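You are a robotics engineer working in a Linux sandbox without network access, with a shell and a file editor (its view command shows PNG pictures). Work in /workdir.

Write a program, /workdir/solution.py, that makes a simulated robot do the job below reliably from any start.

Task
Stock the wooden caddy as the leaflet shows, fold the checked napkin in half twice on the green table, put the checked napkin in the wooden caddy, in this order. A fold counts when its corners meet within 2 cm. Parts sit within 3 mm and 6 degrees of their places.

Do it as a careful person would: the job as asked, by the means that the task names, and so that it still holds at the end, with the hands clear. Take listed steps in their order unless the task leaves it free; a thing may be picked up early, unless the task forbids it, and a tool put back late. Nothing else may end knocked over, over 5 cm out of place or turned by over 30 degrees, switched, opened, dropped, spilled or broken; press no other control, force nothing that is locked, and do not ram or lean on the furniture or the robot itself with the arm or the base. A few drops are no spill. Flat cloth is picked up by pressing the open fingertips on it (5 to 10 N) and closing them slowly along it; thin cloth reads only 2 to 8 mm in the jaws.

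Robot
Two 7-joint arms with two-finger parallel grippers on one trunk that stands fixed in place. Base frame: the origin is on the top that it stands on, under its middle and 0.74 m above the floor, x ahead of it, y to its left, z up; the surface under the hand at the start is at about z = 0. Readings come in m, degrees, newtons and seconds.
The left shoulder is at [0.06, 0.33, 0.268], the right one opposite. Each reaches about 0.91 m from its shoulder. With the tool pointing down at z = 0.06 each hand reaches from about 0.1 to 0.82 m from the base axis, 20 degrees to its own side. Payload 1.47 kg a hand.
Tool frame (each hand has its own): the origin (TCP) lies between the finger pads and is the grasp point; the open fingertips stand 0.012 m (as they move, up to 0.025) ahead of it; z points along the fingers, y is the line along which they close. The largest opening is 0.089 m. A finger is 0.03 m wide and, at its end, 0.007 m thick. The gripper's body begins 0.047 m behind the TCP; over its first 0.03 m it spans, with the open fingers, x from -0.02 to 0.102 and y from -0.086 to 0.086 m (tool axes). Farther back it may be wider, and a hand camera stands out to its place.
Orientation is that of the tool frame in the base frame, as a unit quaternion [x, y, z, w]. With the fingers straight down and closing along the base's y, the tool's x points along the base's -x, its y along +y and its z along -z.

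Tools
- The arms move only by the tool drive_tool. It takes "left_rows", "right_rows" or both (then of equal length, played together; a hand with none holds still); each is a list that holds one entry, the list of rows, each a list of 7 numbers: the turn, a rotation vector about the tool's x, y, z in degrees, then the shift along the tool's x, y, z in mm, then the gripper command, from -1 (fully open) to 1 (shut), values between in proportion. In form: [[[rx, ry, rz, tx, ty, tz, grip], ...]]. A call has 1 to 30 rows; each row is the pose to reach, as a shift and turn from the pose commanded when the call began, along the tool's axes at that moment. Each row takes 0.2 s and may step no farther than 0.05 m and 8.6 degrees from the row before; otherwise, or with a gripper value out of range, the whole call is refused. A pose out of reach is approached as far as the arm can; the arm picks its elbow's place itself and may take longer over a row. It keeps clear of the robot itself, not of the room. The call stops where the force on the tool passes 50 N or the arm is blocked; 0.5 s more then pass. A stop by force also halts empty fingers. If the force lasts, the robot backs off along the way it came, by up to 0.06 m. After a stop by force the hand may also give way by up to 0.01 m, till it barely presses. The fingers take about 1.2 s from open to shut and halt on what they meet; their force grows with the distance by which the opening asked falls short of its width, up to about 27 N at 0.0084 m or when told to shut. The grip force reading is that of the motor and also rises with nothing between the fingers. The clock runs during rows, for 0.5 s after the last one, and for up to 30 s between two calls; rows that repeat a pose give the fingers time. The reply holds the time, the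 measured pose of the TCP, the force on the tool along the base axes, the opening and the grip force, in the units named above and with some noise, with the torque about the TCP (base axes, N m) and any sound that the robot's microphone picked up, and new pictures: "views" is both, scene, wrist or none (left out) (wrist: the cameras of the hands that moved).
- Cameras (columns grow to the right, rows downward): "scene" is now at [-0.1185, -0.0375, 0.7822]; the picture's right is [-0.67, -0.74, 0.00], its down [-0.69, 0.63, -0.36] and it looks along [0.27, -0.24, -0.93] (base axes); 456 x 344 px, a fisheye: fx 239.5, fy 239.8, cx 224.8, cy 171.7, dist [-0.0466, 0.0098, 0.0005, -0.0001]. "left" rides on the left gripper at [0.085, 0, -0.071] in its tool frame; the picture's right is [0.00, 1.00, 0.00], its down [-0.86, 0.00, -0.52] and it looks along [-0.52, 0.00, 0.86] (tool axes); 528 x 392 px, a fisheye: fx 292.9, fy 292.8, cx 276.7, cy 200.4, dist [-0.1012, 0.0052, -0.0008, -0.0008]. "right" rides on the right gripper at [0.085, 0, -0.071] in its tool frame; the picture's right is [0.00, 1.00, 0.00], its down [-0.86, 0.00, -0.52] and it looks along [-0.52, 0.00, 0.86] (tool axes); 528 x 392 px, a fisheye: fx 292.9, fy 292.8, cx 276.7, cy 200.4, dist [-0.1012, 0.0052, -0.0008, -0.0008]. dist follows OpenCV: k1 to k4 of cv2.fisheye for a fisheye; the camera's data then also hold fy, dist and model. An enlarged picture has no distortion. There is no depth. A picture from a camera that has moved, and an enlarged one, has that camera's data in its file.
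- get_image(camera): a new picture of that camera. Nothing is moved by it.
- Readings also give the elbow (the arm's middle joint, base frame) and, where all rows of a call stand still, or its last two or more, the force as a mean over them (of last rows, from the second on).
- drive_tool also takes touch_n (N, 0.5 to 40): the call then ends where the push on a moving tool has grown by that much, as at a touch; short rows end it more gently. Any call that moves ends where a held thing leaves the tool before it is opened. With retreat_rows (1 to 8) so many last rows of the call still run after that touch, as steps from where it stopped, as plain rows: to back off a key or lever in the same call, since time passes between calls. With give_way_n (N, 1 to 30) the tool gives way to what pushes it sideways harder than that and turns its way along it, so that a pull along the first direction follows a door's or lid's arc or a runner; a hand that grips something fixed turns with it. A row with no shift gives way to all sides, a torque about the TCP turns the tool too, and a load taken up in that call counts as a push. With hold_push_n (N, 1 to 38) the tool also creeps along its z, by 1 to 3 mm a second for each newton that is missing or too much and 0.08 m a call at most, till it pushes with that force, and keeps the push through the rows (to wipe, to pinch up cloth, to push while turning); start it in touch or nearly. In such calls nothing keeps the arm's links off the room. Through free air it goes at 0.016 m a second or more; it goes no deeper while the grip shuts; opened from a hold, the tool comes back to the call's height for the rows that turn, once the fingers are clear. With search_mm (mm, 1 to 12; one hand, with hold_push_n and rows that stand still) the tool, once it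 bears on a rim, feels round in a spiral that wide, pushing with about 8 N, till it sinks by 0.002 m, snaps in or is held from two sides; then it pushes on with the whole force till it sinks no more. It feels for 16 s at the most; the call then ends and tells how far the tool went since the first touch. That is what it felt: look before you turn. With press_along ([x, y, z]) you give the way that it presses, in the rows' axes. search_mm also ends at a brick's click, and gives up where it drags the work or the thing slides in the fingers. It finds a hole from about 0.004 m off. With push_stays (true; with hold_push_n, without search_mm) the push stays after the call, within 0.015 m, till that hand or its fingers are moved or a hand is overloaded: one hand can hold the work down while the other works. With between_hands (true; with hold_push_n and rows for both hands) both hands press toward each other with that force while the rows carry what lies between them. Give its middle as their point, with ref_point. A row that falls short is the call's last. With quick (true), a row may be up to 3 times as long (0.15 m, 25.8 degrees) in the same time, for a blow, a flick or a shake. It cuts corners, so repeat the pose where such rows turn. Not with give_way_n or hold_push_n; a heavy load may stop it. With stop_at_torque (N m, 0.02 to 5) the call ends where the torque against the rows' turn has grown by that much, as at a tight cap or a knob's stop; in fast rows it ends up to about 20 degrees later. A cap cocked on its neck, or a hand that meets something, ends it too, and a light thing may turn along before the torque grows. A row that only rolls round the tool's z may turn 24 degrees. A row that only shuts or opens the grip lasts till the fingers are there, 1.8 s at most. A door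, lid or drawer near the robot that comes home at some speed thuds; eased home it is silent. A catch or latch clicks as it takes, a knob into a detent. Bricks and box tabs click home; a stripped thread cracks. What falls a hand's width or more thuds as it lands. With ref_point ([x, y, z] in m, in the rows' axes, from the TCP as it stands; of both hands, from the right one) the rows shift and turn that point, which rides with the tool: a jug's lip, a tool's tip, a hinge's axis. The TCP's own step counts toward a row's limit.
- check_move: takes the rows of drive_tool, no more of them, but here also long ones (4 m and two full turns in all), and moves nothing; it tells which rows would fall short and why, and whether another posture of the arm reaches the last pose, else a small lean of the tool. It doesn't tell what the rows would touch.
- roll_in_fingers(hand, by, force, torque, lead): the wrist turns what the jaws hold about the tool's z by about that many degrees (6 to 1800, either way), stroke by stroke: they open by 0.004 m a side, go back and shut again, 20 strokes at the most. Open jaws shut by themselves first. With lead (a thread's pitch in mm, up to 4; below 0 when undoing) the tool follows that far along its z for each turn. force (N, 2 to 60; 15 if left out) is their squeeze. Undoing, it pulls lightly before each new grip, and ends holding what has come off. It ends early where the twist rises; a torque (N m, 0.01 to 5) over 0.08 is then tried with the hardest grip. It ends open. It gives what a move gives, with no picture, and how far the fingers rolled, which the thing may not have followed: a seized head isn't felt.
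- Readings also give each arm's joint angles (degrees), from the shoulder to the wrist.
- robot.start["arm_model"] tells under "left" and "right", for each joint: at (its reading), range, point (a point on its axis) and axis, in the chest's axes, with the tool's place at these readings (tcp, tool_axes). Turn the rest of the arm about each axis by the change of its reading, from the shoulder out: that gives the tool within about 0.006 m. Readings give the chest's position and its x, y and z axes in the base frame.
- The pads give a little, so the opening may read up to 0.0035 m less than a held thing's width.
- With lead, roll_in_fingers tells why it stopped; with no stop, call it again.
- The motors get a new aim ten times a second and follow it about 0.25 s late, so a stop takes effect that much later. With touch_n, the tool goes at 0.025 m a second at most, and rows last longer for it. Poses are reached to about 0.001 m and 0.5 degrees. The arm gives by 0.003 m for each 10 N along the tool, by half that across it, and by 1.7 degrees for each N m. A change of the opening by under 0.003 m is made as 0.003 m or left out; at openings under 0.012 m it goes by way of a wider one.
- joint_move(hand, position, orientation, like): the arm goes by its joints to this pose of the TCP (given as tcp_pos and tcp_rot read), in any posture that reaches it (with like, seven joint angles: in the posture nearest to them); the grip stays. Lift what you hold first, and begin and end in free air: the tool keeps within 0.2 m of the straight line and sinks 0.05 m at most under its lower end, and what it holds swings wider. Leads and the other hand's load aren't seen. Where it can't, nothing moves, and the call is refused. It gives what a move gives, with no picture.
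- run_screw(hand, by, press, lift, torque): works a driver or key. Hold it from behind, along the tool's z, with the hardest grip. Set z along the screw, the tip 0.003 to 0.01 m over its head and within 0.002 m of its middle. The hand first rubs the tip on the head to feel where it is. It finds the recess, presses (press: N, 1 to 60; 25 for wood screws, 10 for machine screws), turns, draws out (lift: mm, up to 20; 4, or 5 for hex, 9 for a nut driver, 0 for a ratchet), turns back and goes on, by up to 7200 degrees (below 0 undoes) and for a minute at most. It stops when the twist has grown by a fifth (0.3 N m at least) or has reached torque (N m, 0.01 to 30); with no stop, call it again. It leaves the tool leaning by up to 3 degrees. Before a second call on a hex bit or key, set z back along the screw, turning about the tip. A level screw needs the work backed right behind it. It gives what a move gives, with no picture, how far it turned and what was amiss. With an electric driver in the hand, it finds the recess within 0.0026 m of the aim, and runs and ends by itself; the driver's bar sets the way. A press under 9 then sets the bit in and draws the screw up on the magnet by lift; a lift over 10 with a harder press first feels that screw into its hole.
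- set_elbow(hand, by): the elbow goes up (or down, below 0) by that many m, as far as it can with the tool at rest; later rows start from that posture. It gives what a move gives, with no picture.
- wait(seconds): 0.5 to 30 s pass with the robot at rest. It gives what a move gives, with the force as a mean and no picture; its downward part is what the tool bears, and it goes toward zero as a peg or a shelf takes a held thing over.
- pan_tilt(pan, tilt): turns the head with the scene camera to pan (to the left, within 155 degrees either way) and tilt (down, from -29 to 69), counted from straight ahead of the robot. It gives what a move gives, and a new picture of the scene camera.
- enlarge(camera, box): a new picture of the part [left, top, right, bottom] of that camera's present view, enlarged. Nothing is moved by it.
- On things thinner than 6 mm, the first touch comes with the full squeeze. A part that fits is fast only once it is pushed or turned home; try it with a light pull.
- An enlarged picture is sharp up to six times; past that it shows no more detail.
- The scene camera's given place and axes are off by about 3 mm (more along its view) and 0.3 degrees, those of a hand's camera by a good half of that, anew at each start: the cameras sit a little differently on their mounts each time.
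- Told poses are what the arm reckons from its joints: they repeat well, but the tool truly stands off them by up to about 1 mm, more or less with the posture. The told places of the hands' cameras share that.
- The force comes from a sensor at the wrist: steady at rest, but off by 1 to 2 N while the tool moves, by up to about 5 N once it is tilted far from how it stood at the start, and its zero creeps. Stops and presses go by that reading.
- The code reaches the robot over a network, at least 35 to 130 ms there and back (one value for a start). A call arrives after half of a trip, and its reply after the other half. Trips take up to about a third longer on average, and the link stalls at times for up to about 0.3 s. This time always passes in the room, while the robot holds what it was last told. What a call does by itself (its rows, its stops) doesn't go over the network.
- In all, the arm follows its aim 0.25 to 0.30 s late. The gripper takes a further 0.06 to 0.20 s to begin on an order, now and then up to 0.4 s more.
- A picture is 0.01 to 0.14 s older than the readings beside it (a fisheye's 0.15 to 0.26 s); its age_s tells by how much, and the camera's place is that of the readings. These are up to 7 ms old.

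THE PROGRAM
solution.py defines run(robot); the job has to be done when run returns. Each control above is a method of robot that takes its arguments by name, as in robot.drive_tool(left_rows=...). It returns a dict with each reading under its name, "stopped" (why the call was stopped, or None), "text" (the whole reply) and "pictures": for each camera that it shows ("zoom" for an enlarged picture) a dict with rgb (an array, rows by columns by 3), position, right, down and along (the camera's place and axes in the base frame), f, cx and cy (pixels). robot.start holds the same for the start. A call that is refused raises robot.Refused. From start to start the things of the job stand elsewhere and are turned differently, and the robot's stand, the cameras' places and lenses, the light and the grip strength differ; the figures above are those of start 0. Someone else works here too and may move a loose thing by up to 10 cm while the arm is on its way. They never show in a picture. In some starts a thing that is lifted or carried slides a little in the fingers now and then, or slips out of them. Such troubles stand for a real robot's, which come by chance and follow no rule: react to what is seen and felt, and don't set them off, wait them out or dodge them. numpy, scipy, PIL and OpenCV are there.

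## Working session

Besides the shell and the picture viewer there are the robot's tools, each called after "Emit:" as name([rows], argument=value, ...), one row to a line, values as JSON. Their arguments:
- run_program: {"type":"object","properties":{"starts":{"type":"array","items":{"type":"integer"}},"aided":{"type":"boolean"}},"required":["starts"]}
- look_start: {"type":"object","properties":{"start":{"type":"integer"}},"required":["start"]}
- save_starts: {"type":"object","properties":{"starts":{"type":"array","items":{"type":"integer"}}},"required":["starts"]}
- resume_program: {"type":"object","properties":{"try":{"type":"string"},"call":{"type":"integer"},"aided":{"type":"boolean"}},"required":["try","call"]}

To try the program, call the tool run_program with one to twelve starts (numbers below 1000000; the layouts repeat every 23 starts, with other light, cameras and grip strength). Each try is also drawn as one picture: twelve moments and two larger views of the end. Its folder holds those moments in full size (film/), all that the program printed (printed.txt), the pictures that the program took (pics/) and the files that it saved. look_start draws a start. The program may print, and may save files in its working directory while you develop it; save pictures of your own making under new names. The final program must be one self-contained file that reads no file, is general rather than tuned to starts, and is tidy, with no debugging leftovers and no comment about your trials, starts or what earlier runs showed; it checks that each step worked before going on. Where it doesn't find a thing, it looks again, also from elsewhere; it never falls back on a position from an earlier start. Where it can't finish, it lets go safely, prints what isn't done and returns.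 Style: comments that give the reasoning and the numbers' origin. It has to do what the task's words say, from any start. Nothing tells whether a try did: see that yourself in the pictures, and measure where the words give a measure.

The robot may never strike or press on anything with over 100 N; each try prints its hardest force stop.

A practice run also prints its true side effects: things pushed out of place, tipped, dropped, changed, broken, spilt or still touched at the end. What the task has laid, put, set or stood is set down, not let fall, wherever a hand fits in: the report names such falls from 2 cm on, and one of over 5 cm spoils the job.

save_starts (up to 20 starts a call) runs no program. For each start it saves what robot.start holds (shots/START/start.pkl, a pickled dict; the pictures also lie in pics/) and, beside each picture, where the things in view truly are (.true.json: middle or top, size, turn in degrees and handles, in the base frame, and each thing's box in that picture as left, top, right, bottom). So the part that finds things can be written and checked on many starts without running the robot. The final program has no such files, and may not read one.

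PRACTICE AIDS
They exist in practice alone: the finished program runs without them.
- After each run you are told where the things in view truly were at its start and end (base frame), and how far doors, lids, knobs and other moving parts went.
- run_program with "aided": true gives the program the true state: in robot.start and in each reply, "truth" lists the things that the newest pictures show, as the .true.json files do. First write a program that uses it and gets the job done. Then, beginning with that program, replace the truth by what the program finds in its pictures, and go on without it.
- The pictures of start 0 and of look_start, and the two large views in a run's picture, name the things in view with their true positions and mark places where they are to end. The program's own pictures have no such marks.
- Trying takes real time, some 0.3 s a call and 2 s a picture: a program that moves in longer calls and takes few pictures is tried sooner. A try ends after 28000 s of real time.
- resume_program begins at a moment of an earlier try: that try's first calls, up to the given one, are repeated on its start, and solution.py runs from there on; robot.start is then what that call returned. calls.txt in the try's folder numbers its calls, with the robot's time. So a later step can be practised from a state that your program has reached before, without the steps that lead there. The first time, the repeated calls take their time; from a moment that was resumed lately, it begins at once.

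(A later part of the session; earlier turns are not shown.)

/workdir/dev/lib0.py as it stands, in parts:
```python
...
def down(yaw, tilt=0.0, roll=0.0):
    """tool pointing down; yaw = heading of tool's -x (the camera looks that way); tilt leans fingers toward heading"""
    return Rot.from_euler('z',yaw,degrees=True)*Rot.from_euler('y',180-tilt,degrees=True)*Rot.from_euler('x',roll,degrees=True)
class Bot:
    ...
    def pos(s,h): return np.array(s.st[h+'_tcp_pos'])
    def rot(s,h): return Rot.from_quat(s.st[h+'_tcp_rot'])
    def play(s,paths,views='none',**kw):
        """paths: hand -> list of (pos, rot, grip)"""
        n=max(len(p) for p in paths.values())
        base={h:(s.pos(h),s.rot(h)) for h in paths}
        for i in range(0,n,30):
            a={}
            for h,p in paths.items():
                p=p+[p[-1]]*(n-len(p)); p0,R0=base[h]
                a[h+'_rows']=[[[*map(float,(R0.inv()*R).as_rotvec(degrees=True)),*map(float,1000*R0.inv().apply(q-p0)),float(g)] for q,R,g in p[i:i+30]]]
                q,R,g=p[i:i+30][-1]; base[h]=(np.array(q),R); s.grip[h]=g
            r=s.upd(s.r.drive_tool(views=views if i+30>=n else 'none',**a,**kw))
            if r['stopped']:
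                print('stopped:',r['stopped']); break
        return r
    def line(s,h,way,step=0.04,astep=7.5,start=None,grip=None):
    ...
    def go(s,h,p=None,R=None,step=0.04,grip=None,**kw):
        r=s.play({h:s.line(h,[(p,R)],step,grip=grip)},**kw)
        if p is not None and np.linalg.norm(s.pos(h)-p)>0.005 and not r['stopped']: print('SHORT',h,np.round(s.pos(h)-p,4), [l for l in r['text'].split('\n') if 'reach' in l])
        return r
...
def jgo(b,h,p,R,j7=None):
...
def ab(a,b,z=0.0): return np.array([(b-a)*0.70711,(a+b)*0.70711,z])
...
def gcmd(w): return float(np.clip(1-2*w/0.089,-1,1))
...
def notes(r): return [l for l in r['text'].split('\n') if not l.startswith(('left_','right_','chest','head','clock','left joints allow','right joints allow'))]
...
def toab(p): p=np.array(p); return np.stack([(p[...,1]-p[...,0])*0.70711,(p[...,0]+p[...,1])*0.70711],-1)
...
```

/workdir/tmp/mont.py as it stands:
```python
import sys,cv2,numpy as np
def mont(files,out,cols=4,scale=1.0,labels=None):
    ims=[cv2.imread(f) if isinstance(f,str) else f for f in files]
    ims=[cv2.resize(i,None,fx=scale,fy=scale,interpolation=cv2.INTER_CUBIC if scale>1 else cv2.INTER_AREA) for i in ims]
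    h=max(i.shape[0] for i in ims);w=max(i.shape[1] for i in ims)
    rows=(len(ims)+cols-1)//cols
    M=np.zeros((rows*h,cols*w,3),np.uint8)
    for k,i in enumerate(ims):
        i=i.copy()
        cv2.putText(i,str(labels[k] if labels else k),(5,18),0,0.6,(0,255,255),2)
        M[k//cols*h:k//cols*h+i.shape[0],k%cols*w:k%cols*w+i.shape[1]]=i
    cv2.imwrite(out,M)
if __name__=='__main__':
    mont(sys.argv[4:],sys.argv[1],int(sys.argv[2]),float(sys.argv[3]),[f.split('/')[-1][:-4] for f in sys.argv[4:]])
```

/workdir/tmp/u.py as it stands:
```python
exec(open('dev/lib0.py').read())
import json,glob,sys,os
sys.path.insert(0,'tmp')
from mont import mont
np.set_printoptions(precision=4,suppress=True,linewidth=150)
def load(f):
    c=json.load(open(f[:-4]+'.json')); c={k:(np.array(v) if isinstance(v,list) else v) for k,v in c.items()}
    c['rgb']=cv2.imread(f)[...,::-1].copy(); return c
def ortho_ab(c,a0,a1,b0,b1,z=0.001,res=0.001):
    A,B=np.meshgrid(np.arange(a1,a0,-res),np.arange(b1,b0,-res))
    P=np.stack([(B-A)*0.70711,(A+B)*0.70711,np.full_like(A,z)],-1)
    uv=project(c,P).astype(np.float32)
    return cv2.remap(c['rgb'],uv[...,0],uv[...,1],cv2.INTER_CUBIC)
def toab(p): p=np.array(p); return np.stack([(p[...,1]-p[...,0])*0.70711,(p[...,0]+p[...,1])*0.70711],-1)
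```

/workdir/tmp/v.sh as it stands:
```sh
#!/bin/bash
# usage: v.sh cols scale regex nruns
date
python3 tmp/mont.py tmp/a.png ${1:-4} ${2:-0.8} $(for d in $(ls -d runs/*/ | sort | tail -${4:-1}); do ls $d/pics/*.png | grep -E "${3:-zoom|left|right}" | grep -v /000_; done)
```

Emit:
run_program(starts=[0,1,2,3], aided=true)

```text
start 0: the program ran to its end; ended at 169 s after 82 calls; force stops 0; side effects: none; picture: runs/022_start0/film.png
truly, at the start (base frame, m): white shaker middle [0.717, -0.297, 0.048], turned 135.0 degrees; black shaker middle [0.674, -0.419, 0.048], turned 135.0 degrees; red sauce bottle middle [0.552, -0.462, 0.055], turned 135.0 degrees; green sauce bottle middle [0.729, -0.364, 0.055], turned 135.0 degrees; orange sauce bottle middle [0.607, -0.407, 0.055], turned 135.0 degrees; ranch bottle middle [0.662, -0.352, 0.055], turned 135.0 degrees; lime juice bottle middle [0.619, -0.474, 0.055], turned 135.0 degrees; checked napkin middle [0.194, 0.027, 0.014], its own corners [[0.247, 0.031, 0.001], [0.231, -0.056, 0.004], [0.12, -0.092, 0.001], [0.168, 0.155, 0.001]], 35% lying open; green table top [0.214, -0.26, 0.0], turned 135.0 degrees; wooden caddy top [0.508, -0.227, 0.006], turned 135.0 degrees; table caddy leaflet middle [0.249, -0.608, 0.133], turned 127.0 degrees; wooden caddy middle [0.486, -0.249, 0.015], turned 135.0 degrees; bottle board middle [0.654, -0.4, 0.004], turned 135.0 degrees
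truly, at the end (base frame, m): white shaker middle [0.717, -0.297, 0.048], turned 135.0 degrees; black shaker middle [0.674, -0.419, 0.048], turned 135.0 degrees; red sauce bottle middle [0.552, -0.462, 0.055], turned 135.0 degrees; green sauce bottle middle [0.729, -0.364, 0.055], turned 135.0 degrees; orange sauce bottle middle [0.607, -0.407, 0.055], turned 135.0 degrees; ranch bottle middle [0.662, -0.352, 0.055], turned 135.0 degrees; lime juice bottle middle [0.619, -0.474, 0.055], turned 135.0 degrees; checked napkin middle [0.515, -0.184, 0.016], its own corners [[0.494, -0.316, 0.018], [0.513, -0.059, 0.024], [0.528, -0.297, 0.013], [0.515, -0.306, 0.019]], 29% lying open; green table top [0.214, -0.26, 0.0], turned 135.0 degrees; wooden caddy top [0.508, -0.227, 0.006], turned 135.0 degrees; table caddy leaflet middle [0.249, -0.608, 0.133], turned 127.0 degrees; soup bowl middle [0.368, 0.679, 0.194], turned -135.0 degrees; wooden caddy middle [0.486, -0.249, 0.015], turned 135.0 degrees; bottle board middle [0.654, -0.4, 0.004], turned 135.0 degrees
pinch left z-1.0 cop-7 F5.2 w 0.0021 0.0021 26.6 
pinch right z-0.7 cop-17 F7.9 w 0.0021 0.0021 27.1 
stretched 0.3172 3.3
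laid ab [[-16, 345], [-344, 344], [-348, 89], [-16, 90]] z [9, 1, 100, 102] open 0.78 top 0.116 {}
fold1 [[-15, 346, 9], [-344, 344, 1], [-347, 336, 15], [-16, 341, 11]] 0.016 {'21': 16, '30': 5}
pressed ab [[-16, 347], [-343, 344], [-348, 341], [-16, 343]] z [6, 1, 11, 8] open 0.5 top 0.012 {'21': 11, '30': 4}
pinch left z-1.0 cop2 F7.0 w 0.0039 0.0039 27.2 
pinch right z-0.5 cop5 F7.4 w 0.0039 0.0039 10.5 
fold2 ab [[-335, 349], [-342, 341], [-346, 339], [-339, 346]] z [15, 1, 3, 14] open 0.27 top 0.019 {'10': 17, '20': 19, '21': 4, '30': 5, '31': 14, '32': 14}
SHORT right [-0.0015 -0.0015 -0.0065] []
SHORT right [-0.0021 -0.0023 -0.0058] []
pressed ab [[-339, 350], [-342, 342], [-346, 341], [-342, 347]] z [8, 1, 2, 9] open 0.27 top 0.012 {'10': 11, '20': 13, '21': 4, '30': 4, '31': 9, '32': 10}
pinch right z0.3 cop8 F8.1 w 0.0045 0.0045 8.2 
pinch left z-0.3 cop20 F7.8 w 0.0027 0.0027 6.9 
tray ab [[-573, 126], [-404, 321], [-583, 163], [-581, 148]] z [18, 24, 13, 19] open 0.29 top 0.044 {'20': 39, '30': 23, '32': 16}

start 1: the program ran to its end; ended at 168 s after 82 calls; force stops 0; side effects: none; picture: runs/022_start1/film.png
truly, at the start (base frame, m): white shaker middle [0.717, -0.297, 0.048], turned 135.0 degrees; black shaker middle [0.674, -0.419, 0.048], turned 135.0 degrees; red sauce bottle middle [0.552, -0.462, 0.055], turned 135.0 degrees; green sauce bottle middle [0.729, -0.364, 0.055], turned 135.0 degrees; orange sauce bottle middle [0.607, -0.407, 0.055], turned 135.0 degrees; ranch bottle middle [0.662, -0.352, 0.055], turned 135.0 degrees; lime juice bottle middle [0.619, -0.474, 0.055], turned 135.0 degrees; checked napkin middle [0.194, 0.027, 0.014], its own corners [[0.247, 0.031, 0.001], [0.231, -0.056, 0.004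], [0.12, -0.092, 0.001], [0.168, 0.155, 0.001]], 35% lying open; green table top [0.214, -0.26, 0.0], turned 135.0 degrees; wooden caddy top [0.508, -0.227, 0.006], turned 135.0 degrees; table caddy leaflet middle [0.346, -0.633, 0.133], turned 123.0 degrees; wooden caddy middle [0.486, -0.249, 0.015], turned 135.0 degrees
truly, at the end (base frame, m): white shaker middle [0.717, -0.297, 0.048], turned 135.0 degrees; black shaker middle [0.674, -0.419, 0.048], turned 135.0 degrees; red sauce bottle middle [0.552, -0.462, 0.055], turned 135.0 degrees; green sauce bottle middle [0.729, -0.364, 0.055], turned 135.0 degrees; orange sauce bottle middle [0.607, -0.407, 0.055], turned 135.0 degrees; ranch bottle middle [0.662, -0.352, 0.055], turned 135.0 degrees; lime juice bottle middle [0.619, -0.474, 0.055], turned 135.0 degrees; checked napkin middle [0.513, -0.202, 0.01], its own corners [[0.62, -0.202, 0.014], [0.627, -0.197, 0.007], [0.627, -0.209, 0.008], [0.624, -0.207, 0.016]], 26% lying open; green table top [0.214, -0.26, 0.0], turned 135.0 degrees; wooden caddy top [0.508, -0.227, 0.006], turned 135.0 degrees; table caddy leaflet middle [0.346, -0.633, 0.133], turned 123.0 degrees; soup bowl middle [0.368, 0.679, 0.194], turned -135.0 degrees; wooden caddy middle [0.486, -0.249, 0.015], turned 135.0 degrees; bottle board middle [0.654, -0.4, 0.004], turned 135.0 degrees
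pinch left z-1.0 cop1 F8.6 w 0.0024 0.0024 8.7 
pinch right z-1.0 cop-7 F8.1 w 0.0024 0.0024 3.6 
stretched 0.3143 2.2
laid ab [[-19, 349], [-346, 344], [-348, 89], [-14, 92]] z [10, 1, 101, 100] open 0.78 top 0.115 {}
fold1 [[-19, 349, 10], [-347, 344, 1], [-348, 339, 12], [-18, 343, 14]] 0.014 {'21': 12, '30': 7}
pressed ab [[-18, 349], [-346, 345], [-349, 342], [-17, 345]] z [5, 1, 10, 9] open 0.5 top 0.01 {'21': 9, '30': 6}
pinch left z-1.6 cop13 F8.2 w 0.004 0.004 28.0 
pinch right z-1.5 cop-7 F6.5 w 0.0044 0.0044 9.8 
fold2 ab [[-334, 350], [-346, 341], [-348, 339], [-339, 348]] z [11, 1, 2, 12] open 0.27 top 0.019 {'10': 18, '20': 19, '21': 2, '30': 5, '31': 14, '32': 15}
SHORT right [-0.0014 -0.0013 -0.0056] []
SHORT right [-0.0019 -0.0012 -0.0049] []
pressed ab [[-336, 351], [-346, 342], [-348, 341], [-341, 349]] z [7, 1, 2, 9] open 0.27 top 0.015 {'10': 15, '20': 16, '21': 2, '30': 5, '31': 12, '32': 13}
pinch right z0.4 cop23 F6.6 w 0.0077 0.0077 26.4 
pinch left z0.5 cop0 F6.3 w 0.0035 0.0035 28.0 
tray ab [[-581, 296], [-583, 304], [-591, 296], [-588, 295]] z [14, 7, 8, 16] open 0.26 top 0.026 {'10': 11, '20': 11, '21': 12, '30': 6, '31': 13, '32': 8}

start 2: the program ran to its end; ended at 90 s after 50 calls; force stops 0; side effects: napkin is still touched; picture: runs/022_start2/film.png
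truly, at the start (base frame, m): white shaker middle [0.717, -0.297, 0.048], turned 135.0 degrees; black shaker middle [0.674, -0.419, 0.048], turned 135.0 degrees; red sauce bottle middle [0.552, -0.462, 0.055], turned 135.0 degrees; green sauce bottle middle [0.729, -0.364, 0.055], turned 135.0 degrees; orange sauce bottle middle [0.607, -0.407, 0.055], turned 135.0 degrees; ranch bottle middle [0.662, -0.352, 0.055], turned 135.0 degrees; lime juice bottle middle [0.619, -0.474, 0.055], turned 135.0 degrees; checked napkin middle [0.194, 0.027, 0.014], its own corners [[0.247, 0.031, 0.001], [0.231, -0.056, 0.004], [0.12, -0.092, 0.001], [0.168, 0.155, 0.001]], 35% lying open; green table top [0.214, -0.26, 0.0], turned 135.0 degrees; wooden caddy top [0.508, -0.227, 0.006], turned 135.0 degrees; table caddy leaflet middle [0.263, -0.629, 0.133], turned 122.0 degrees; wooden caddy middle [0.486, -0.249, 0.015], turned 135.0 degrees
truly, at the end (base frame, m): white shaker middle [0.717, -0.297, 0.048], turned 135.0 degrees; black shaker middle [0.674, -0.419, 0.048], turned 135.0 degrees; red sauce bottle middle [0.552, -0.462, 0.055], turned 135.0 degrees; green sauce bottle middle [0.729, -0.364, 0.055], turned 135.0 degrees; orange sauce bottle middle [0.607, -0.407, 0.055], turned 135.0 degrees; ranch bottle middle [0.662, -0.352, 0.055], turned 135.0 degrees; lime juice bottle middle [0.619, -0.474, 0.055], turned 135.0 degrees; checked napkin middle [0.318, 0.064, 0.004], its own corners [[0.28, 0.212, 0.002], [0.484, -0.003, 0.001], [0.484, -0.008, 0.011], [0.278, 0.21, 0.009]], 47% lying open; green table top [0.214, -0.26, 0.0], turned 135.0 degrees; wooden caddy top [0.508, -0.227, 0.006], turned 135.0 degrees
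pinch left z-1.2 cop-5 F8.5 w 0.002 0.002 27.9 
pinch right z-1.1 cop-10 F7.9 w 0.002 0.002 27.6 
stretched 0.3164 3.4
laid ab [[-18, 349], [-346, 346], [-349, 91], [-16, 91]] z [9, 1, 99, 100] open 0.78 top 0.114 {}
fold1 [[-18, 349, 8], [-346, 346, 1], [-349, 339, 15], [-18, 346, 11]] 0.016 {'21': 15, '30': 4}
pressed ab [[-18, 351], [-346, 346], [-350, 344], [-16, 347]] z [7, 1, 11, 9] open 0.5 top 0.011 {'21': 10, '30': 4}
pinch left z-1.0 cop9 F11.1 w 0.0084 0.0084 21.6 
pinch right z-1.3 cop-9 F11.2 w 0.0 0.0 21.7

start 3: the program ran to its end; ended at 170 s after 82 calls; force stops 0; side effects: none; picture: runs/022_start3/film.png
truly, at the start (base frame, m): white shaker middle [0.717, -0.297, 0.048], turned 135.0 degrees; black shaker middle [0.674, -0.419, 0.048], turned 135.0 degrees; red sauce bottle middle [0.552, -0.462, 0.055], turned 135.0 degrees; green sauce bottle middle [0.729, -0.364, 0.055], turned 135.0 degrees; orange sauce bottle middle [0.607, -0.407, 0.055], turned 135.0 degrees; ranch bottle middle [0.662, -0.352, 0.055], turned 135.0 degrees; lime juice bottle middle [0.619, -0.474, 0.055], turned 135.0 degrees; checked napkin middle [0.194, 0.027, 0.014], its own corners [[0.247, 0.031, 0.001], [0.231, -0.055, 0.004], [0.12, -0.092, 0.001], [0.168, 0.155, 0.001]], 35% lying open; green table top [0.214, -0.26, 0.0], turned 135.0 degrees; wooden caddy top [0.508, -0.227, 0.006], turned 135.0 degrees; table caddy leaflet middle [0.335, -0.607, 0.133], turned 139.0 degrees; wooden caddy middle [0.486, -0.249, 0.015], turned 135.0 degrees
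truly, at the end (base frame, m): white shaker middle [0.717, -0.297, 0.048], turned 135.0 degrees; black shaker middle [0.674, -0.419, 0.048], turned 135.0 degrees; red sauce bottle middle [0.552, -0.462, 0.055], turned 135.0 degrees; green sauce bottle middle [0.729, -0.364, 0.055], turned 135.0 degrees; orange sauce bottle middle [0.607, -0.407, 0.055], turned 135.0 degrees; ranch bottle middle [0.662, -0.352, 0.055], turned 135.0 degrees; lime juice bottle middle [0.619, -0.474, 0.055], turned 135.0 degrees; checked napkin middle [0.47, -0.201, 0.021], its own corners [[0.61, -0.194, 0.012], [0.388, -0.194, 0.031], [0.386, -0.121, 0.033], [0.618, -0.201, 0.009]], 33% lying open; green table top [0.214, -0.26, 0.0], turned 135.0 degrees; wooden caddy top [0.508, -0.227, 0.006], turned 135.0 degrees; table caddy leaflet middle [0.335, -0.607, 0.133], turned 139.0 degrees; soup bowl middle [0.368, 0.679, 0.194], turned -135.0 degrees; wooden caddy middle [0.486, -0.249, 0.015], turned 135.0 degrees; bottle board middle [0.654, -0.399, 0.004], turned 135.0 degrees
pinch left z-0.8 cop8 F7.0 w 0.0025 0.0025 8.7 
pinch right z-1.1 cop-9 F8.9 w 0.0025 0.0025 3.7 
stretched 0.316 3.9
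laid ab [[-16, 345], [-344, 344], [-349, 90], [-14, 89]] z [9, 1, 101, 101] open 0.78 top 0.116 {}
fold1 [[-15, 346, 9], [-344, 344, 1], [-346, 339, 13], [-13, 339, 11]] 0.014 {'21': 13, '30': 7}
pressed ab [[-15, 346], [-343, 344], [-345, 342], [-12, 342]] z [5, 1, 10, 7] open 0.5 top 0.011 {'21': 9, '30': 5}
pinch left z-1.7 cop11 F13.1 w 0.0036 0.0036 27.9 
pinch right z-2.0 cop-9 F11.3 w 0.0011 0.0011 6.9 
stopped: stopped in row 20 (right hand): the held thing left the tool; the commanded pose is now the measured one
fold2 ab [[-326, 356], [-339, 339], [-339, 342], [-339, 354]] z [13, 1, 2, 17] open 0.28 top 0.021 {'10': 24, '20': 21, '21': 3, '30': 13, '31': 22, '32': 19}
SHORT right [-0.0019 -0.0014 -0.007 ] []
SHORT right [-0.0019 -0.0019 -0.0046] []
pressed ab [[-329, 359], [-339, 339], [-339, 343], [-342, 356]] z [7, 1, 3, 14] open 0.28 top 0.022 {'10': 22, '20': 18, '21': 4, '30': 15, '31': 21, '32': 17}
pinch right z-0.6 cop-6 F8.3 w 0.0064 0.0064 15.4 
pinch left z-1.1 cop36 F7.5 w 0.0025 0.0025 7.3 
tray ab [[-569, 294], [-412, 137], [-359, 187], [-579, 295]] z [12, 31, 33, 9] open 0.33 top 0.06 {'21': 73, '30': 11}
```

```bash
cd /workdir; tmp/v.sh 9 0.42 zoom 4
```

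```text
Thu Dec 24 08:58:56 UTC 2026
```

View /workdir/tmp/a.png

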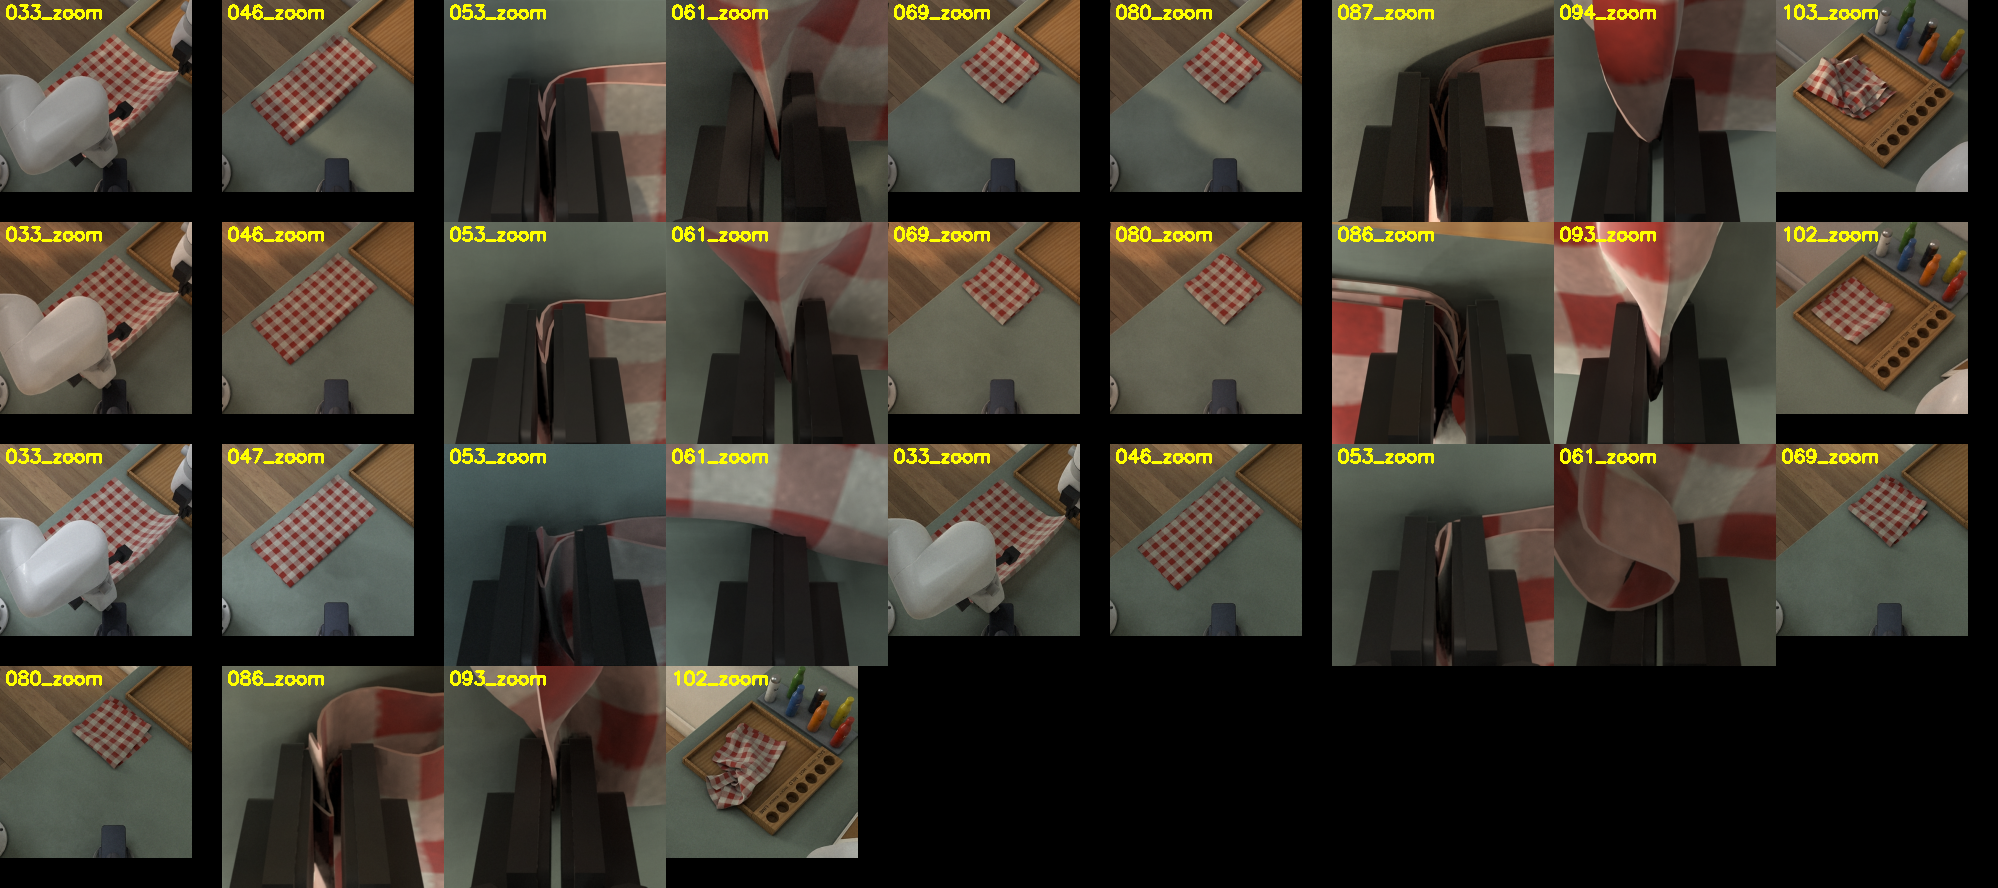

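```bash
cd /workdir; cat > tmp/h.py <<'E'
exec(open('tmp/u.py').read())
ims=[]
for f in ['runs/005_start0/pics/011_zoom.png','runs/005_start0/pics/012_zoom.png','runs/005_start0/pics/015_zoom.png','runs/022_start1/pics/102_zoom.png']:
    c=load(f); res=0.0004; A=(-0.68,-0.36,-0.0,0.12)
    im=ortho_ab(c,*A,z=0.03,res=res)
    g=im.astype(float)[...,0]; g=cv2.GaussianBlur(g,(0,0),1)
    v=g[g>0]; thr=0.55*np.percentile(v,70)
    n,lab,st,ce=cv2.connectedComponentsWithStats(((g<thr)&(g>0)).astype(np.uint8))
    out=[]
    for i in range(1,n):
        if 2500<st[i,4]<7000:
            ct=max(cv2.findContours((lab==i).astype(np.uint8),0,1)[0],key=len); (x,y),(d1,d2),_=cv2.fitEllipse(ct)
            out.append((round(1000*(A[1]-x*res),1),round(1000*(A[3]-y*res),1),round(d1*res*1000+0.4,1),round(d2*res*1000+0.4,1)))
    print(sorted(out)); ims.append(im[...,::-1].copy())
mont(ims,'tmp/a.png',2,1)
E
python3 tmp/h.py
```

```text
[(-563.1, 40.1, 30.5, 31.8), (-523.2, 40.1, 30.0, 31.9), (-483.3, 40.1, 29.9, 31.8), (-443.7, 40.2, 29.5, 32.0), (-415.2, 99.7, 28.1, 46.8), (-403.9, 40.3, 29.2, 31.9)]
[(-563.1, 39.9, 30.3, 31.8)]
[(-641.7, 40.3, 27.8, 32.1)]
[(-672.7, 88.5, 15.1, 112.3), (-645.4, 40.2, 28.2, 31.4), (-604.9, 40.3, 28.3, 31.3), (-564.4, 40.2, 28.4, 31.2), (-523.9, 40.1, 28.4, 30.9), (-483.5, 40.1, 28.6, 30.9), (-443.2, 40.0, 29.0, 30.9), (-402.8, 40.0, 29.2, 30.8)]
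```

View /workdir/tmp/a.png

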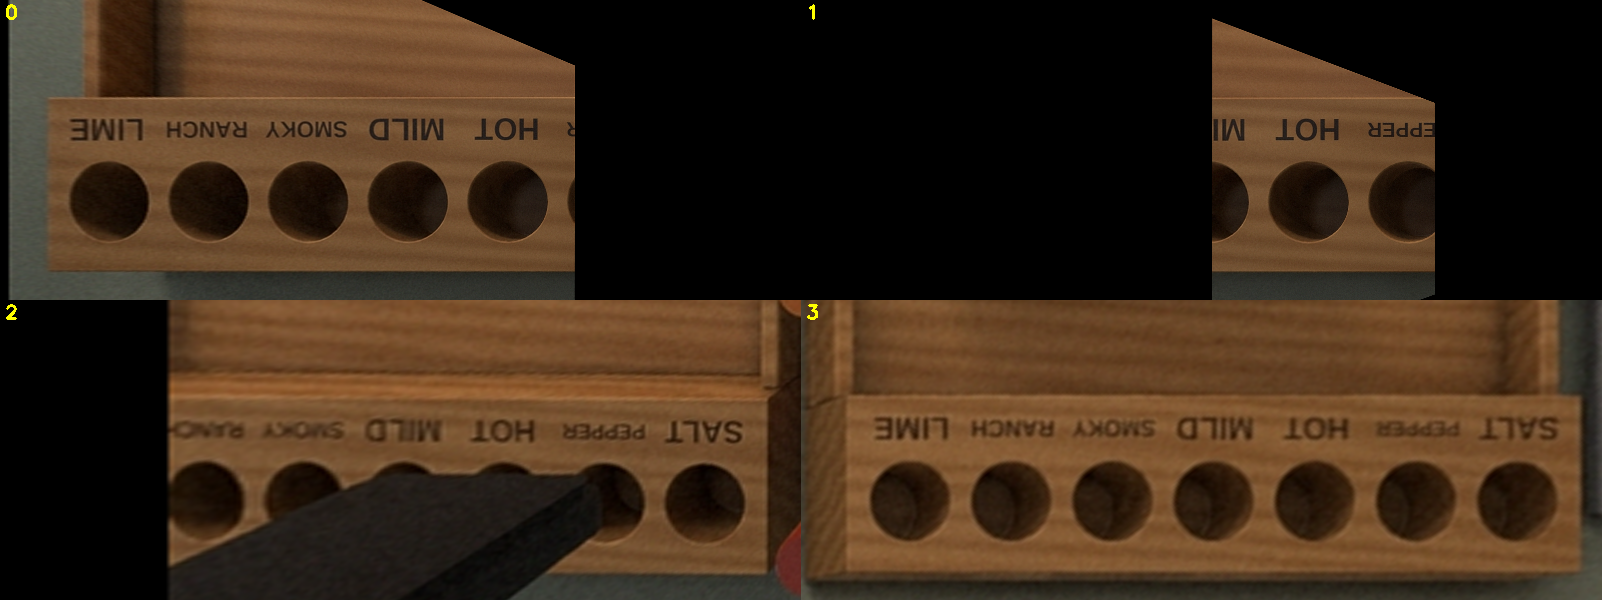

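```bash
cd /workdir; cat > dev/e1.py <<'E'
NAMES=['white shaker','black shaker','red sauce bottle','green sauce bottle','orange sauce bottle','ranch bottle','lime juice bottle']
def things(r):
    t=r.get('truth'); t=t.get('things',[]) if isinstance(t,dict) else t or []
    return {x['name']:x for x in t if 'centre' in x}
def run(robot):
    b=Bot(robot); h='right'; R=down(135); T0=things(robot.start); T0=dict(T0)
    b.go('right',[0.45,-0.45,0.40]); jgo(b,'left',[0.3,0.3,0.25],down(180))
    jgo(b,h,ab(-0.64,0.17,0.22),R)
    for k,n in enumerate(NAMES):
        b.go(h,ab(-0.66,0.17,0.22),R,grip=gcmd(0.055))
        T=things(robot.get_image(camera=h)); p=np.array(T[n]['centre']); top=T[n]['foot_top_z'][1]
        for m,x in T.items():
            if m in T0 and m not in NAMES[:k] and np.linalg.norm(np.array(x['centre'])-T0[m]['centre'])>0.003: print('MOVED',k,m,np.round(toab(x['centre'])-toab(T0[m]['centre']),3),x.get('yaw'))
        T0.update(T)
        g=np.array([p[0],p[1],top-0.033]); b.go(h,g*[1,1,0]+[0,0,0.14]); x=things(robot.get_image(camera=h))[n]
        if np.linalg.norm(x['centre']-p)>0.003:
            print('MOVED late',n,np.round(toab(x['centre'])-toab(p),3)); p=np.array(x['centre']); g[:2]=p[:2]; b.go(h,g*[1,1,0]+[0,0,0.14])
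        b.go(h,g); b.play({h:[(b.pos(h),b.rot(h),1)]}); S=f"{n[:5]} w{b.st[h+'_gripper_width']} f{b.st[h+'_grasp_force']}"
        def rel():
            x=things(robot.get_image(camera=h)).get(n)
            if not x: return ' none'
            d=np.array(x['centre'])-b.pos(h)-(p-g); return f" {np.round(1000*np.r_[toab(d),d[2]]).astype(int).tolist()}t{x['tilt']}"
        q=ab(-0.6397+0.04*k,0.04,g[2]-0.008)
        b.go(h,g+[0,0,0.11]); S+=rel()
        r=b.play({h:b.line(h,[(q+[0,0,0.125],None),(q+[0,0,0.036],None)])}); S+=rel()
        if b.st[h+'_gripper_width']<0.01: print(S,'lost',notes(r)); continue
        r=b.go(h,q+[0,0,-0.002],touch_n=6); S+=f" z{1000*(b.pos(h)[2]-q[2]):.1f} F{b.st[h+'_force']}"
        if b.pos(h)[2]-q[2]>0.02:
            r=b.play({h:[(b.pos(h),b.rot(h),1)]*3},hold_push_n=8,search_mm=6); S+=f" search z{1000*(b.pos(h)[2]-q[2]):.1f} {np.round(1000*toab(b.pos(h)-q),1)}"
            if k==0: print(notes(r))
        b.play({h:[(b.pos(h),b.rot(h),gcmd(0.05))]}); b.go(h,b.pos(h)+[0,0,0.1])
        x=things(robot.get_image(camera=h)).get(n)
        print(S,x and (np.round(1000*toab(x['centre'])).astype(int).tolist(),x['foot_top_z'][0],x['tilt']))
E
sed -i "s/print('stopped:',r\['stopped'\]); break/print('stopped:',r['stopped'][:90]) if 'touch_n' not in kw else 0; break/; s/>0.005 and not r\['stopped'\]: print('SHORT'/>0.009 and not r['stopped']: print('SHORT'/" dev/lib0.py
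cat dev/lib0.py dev/e1.py > solution.py
```

```text
(no output)
```

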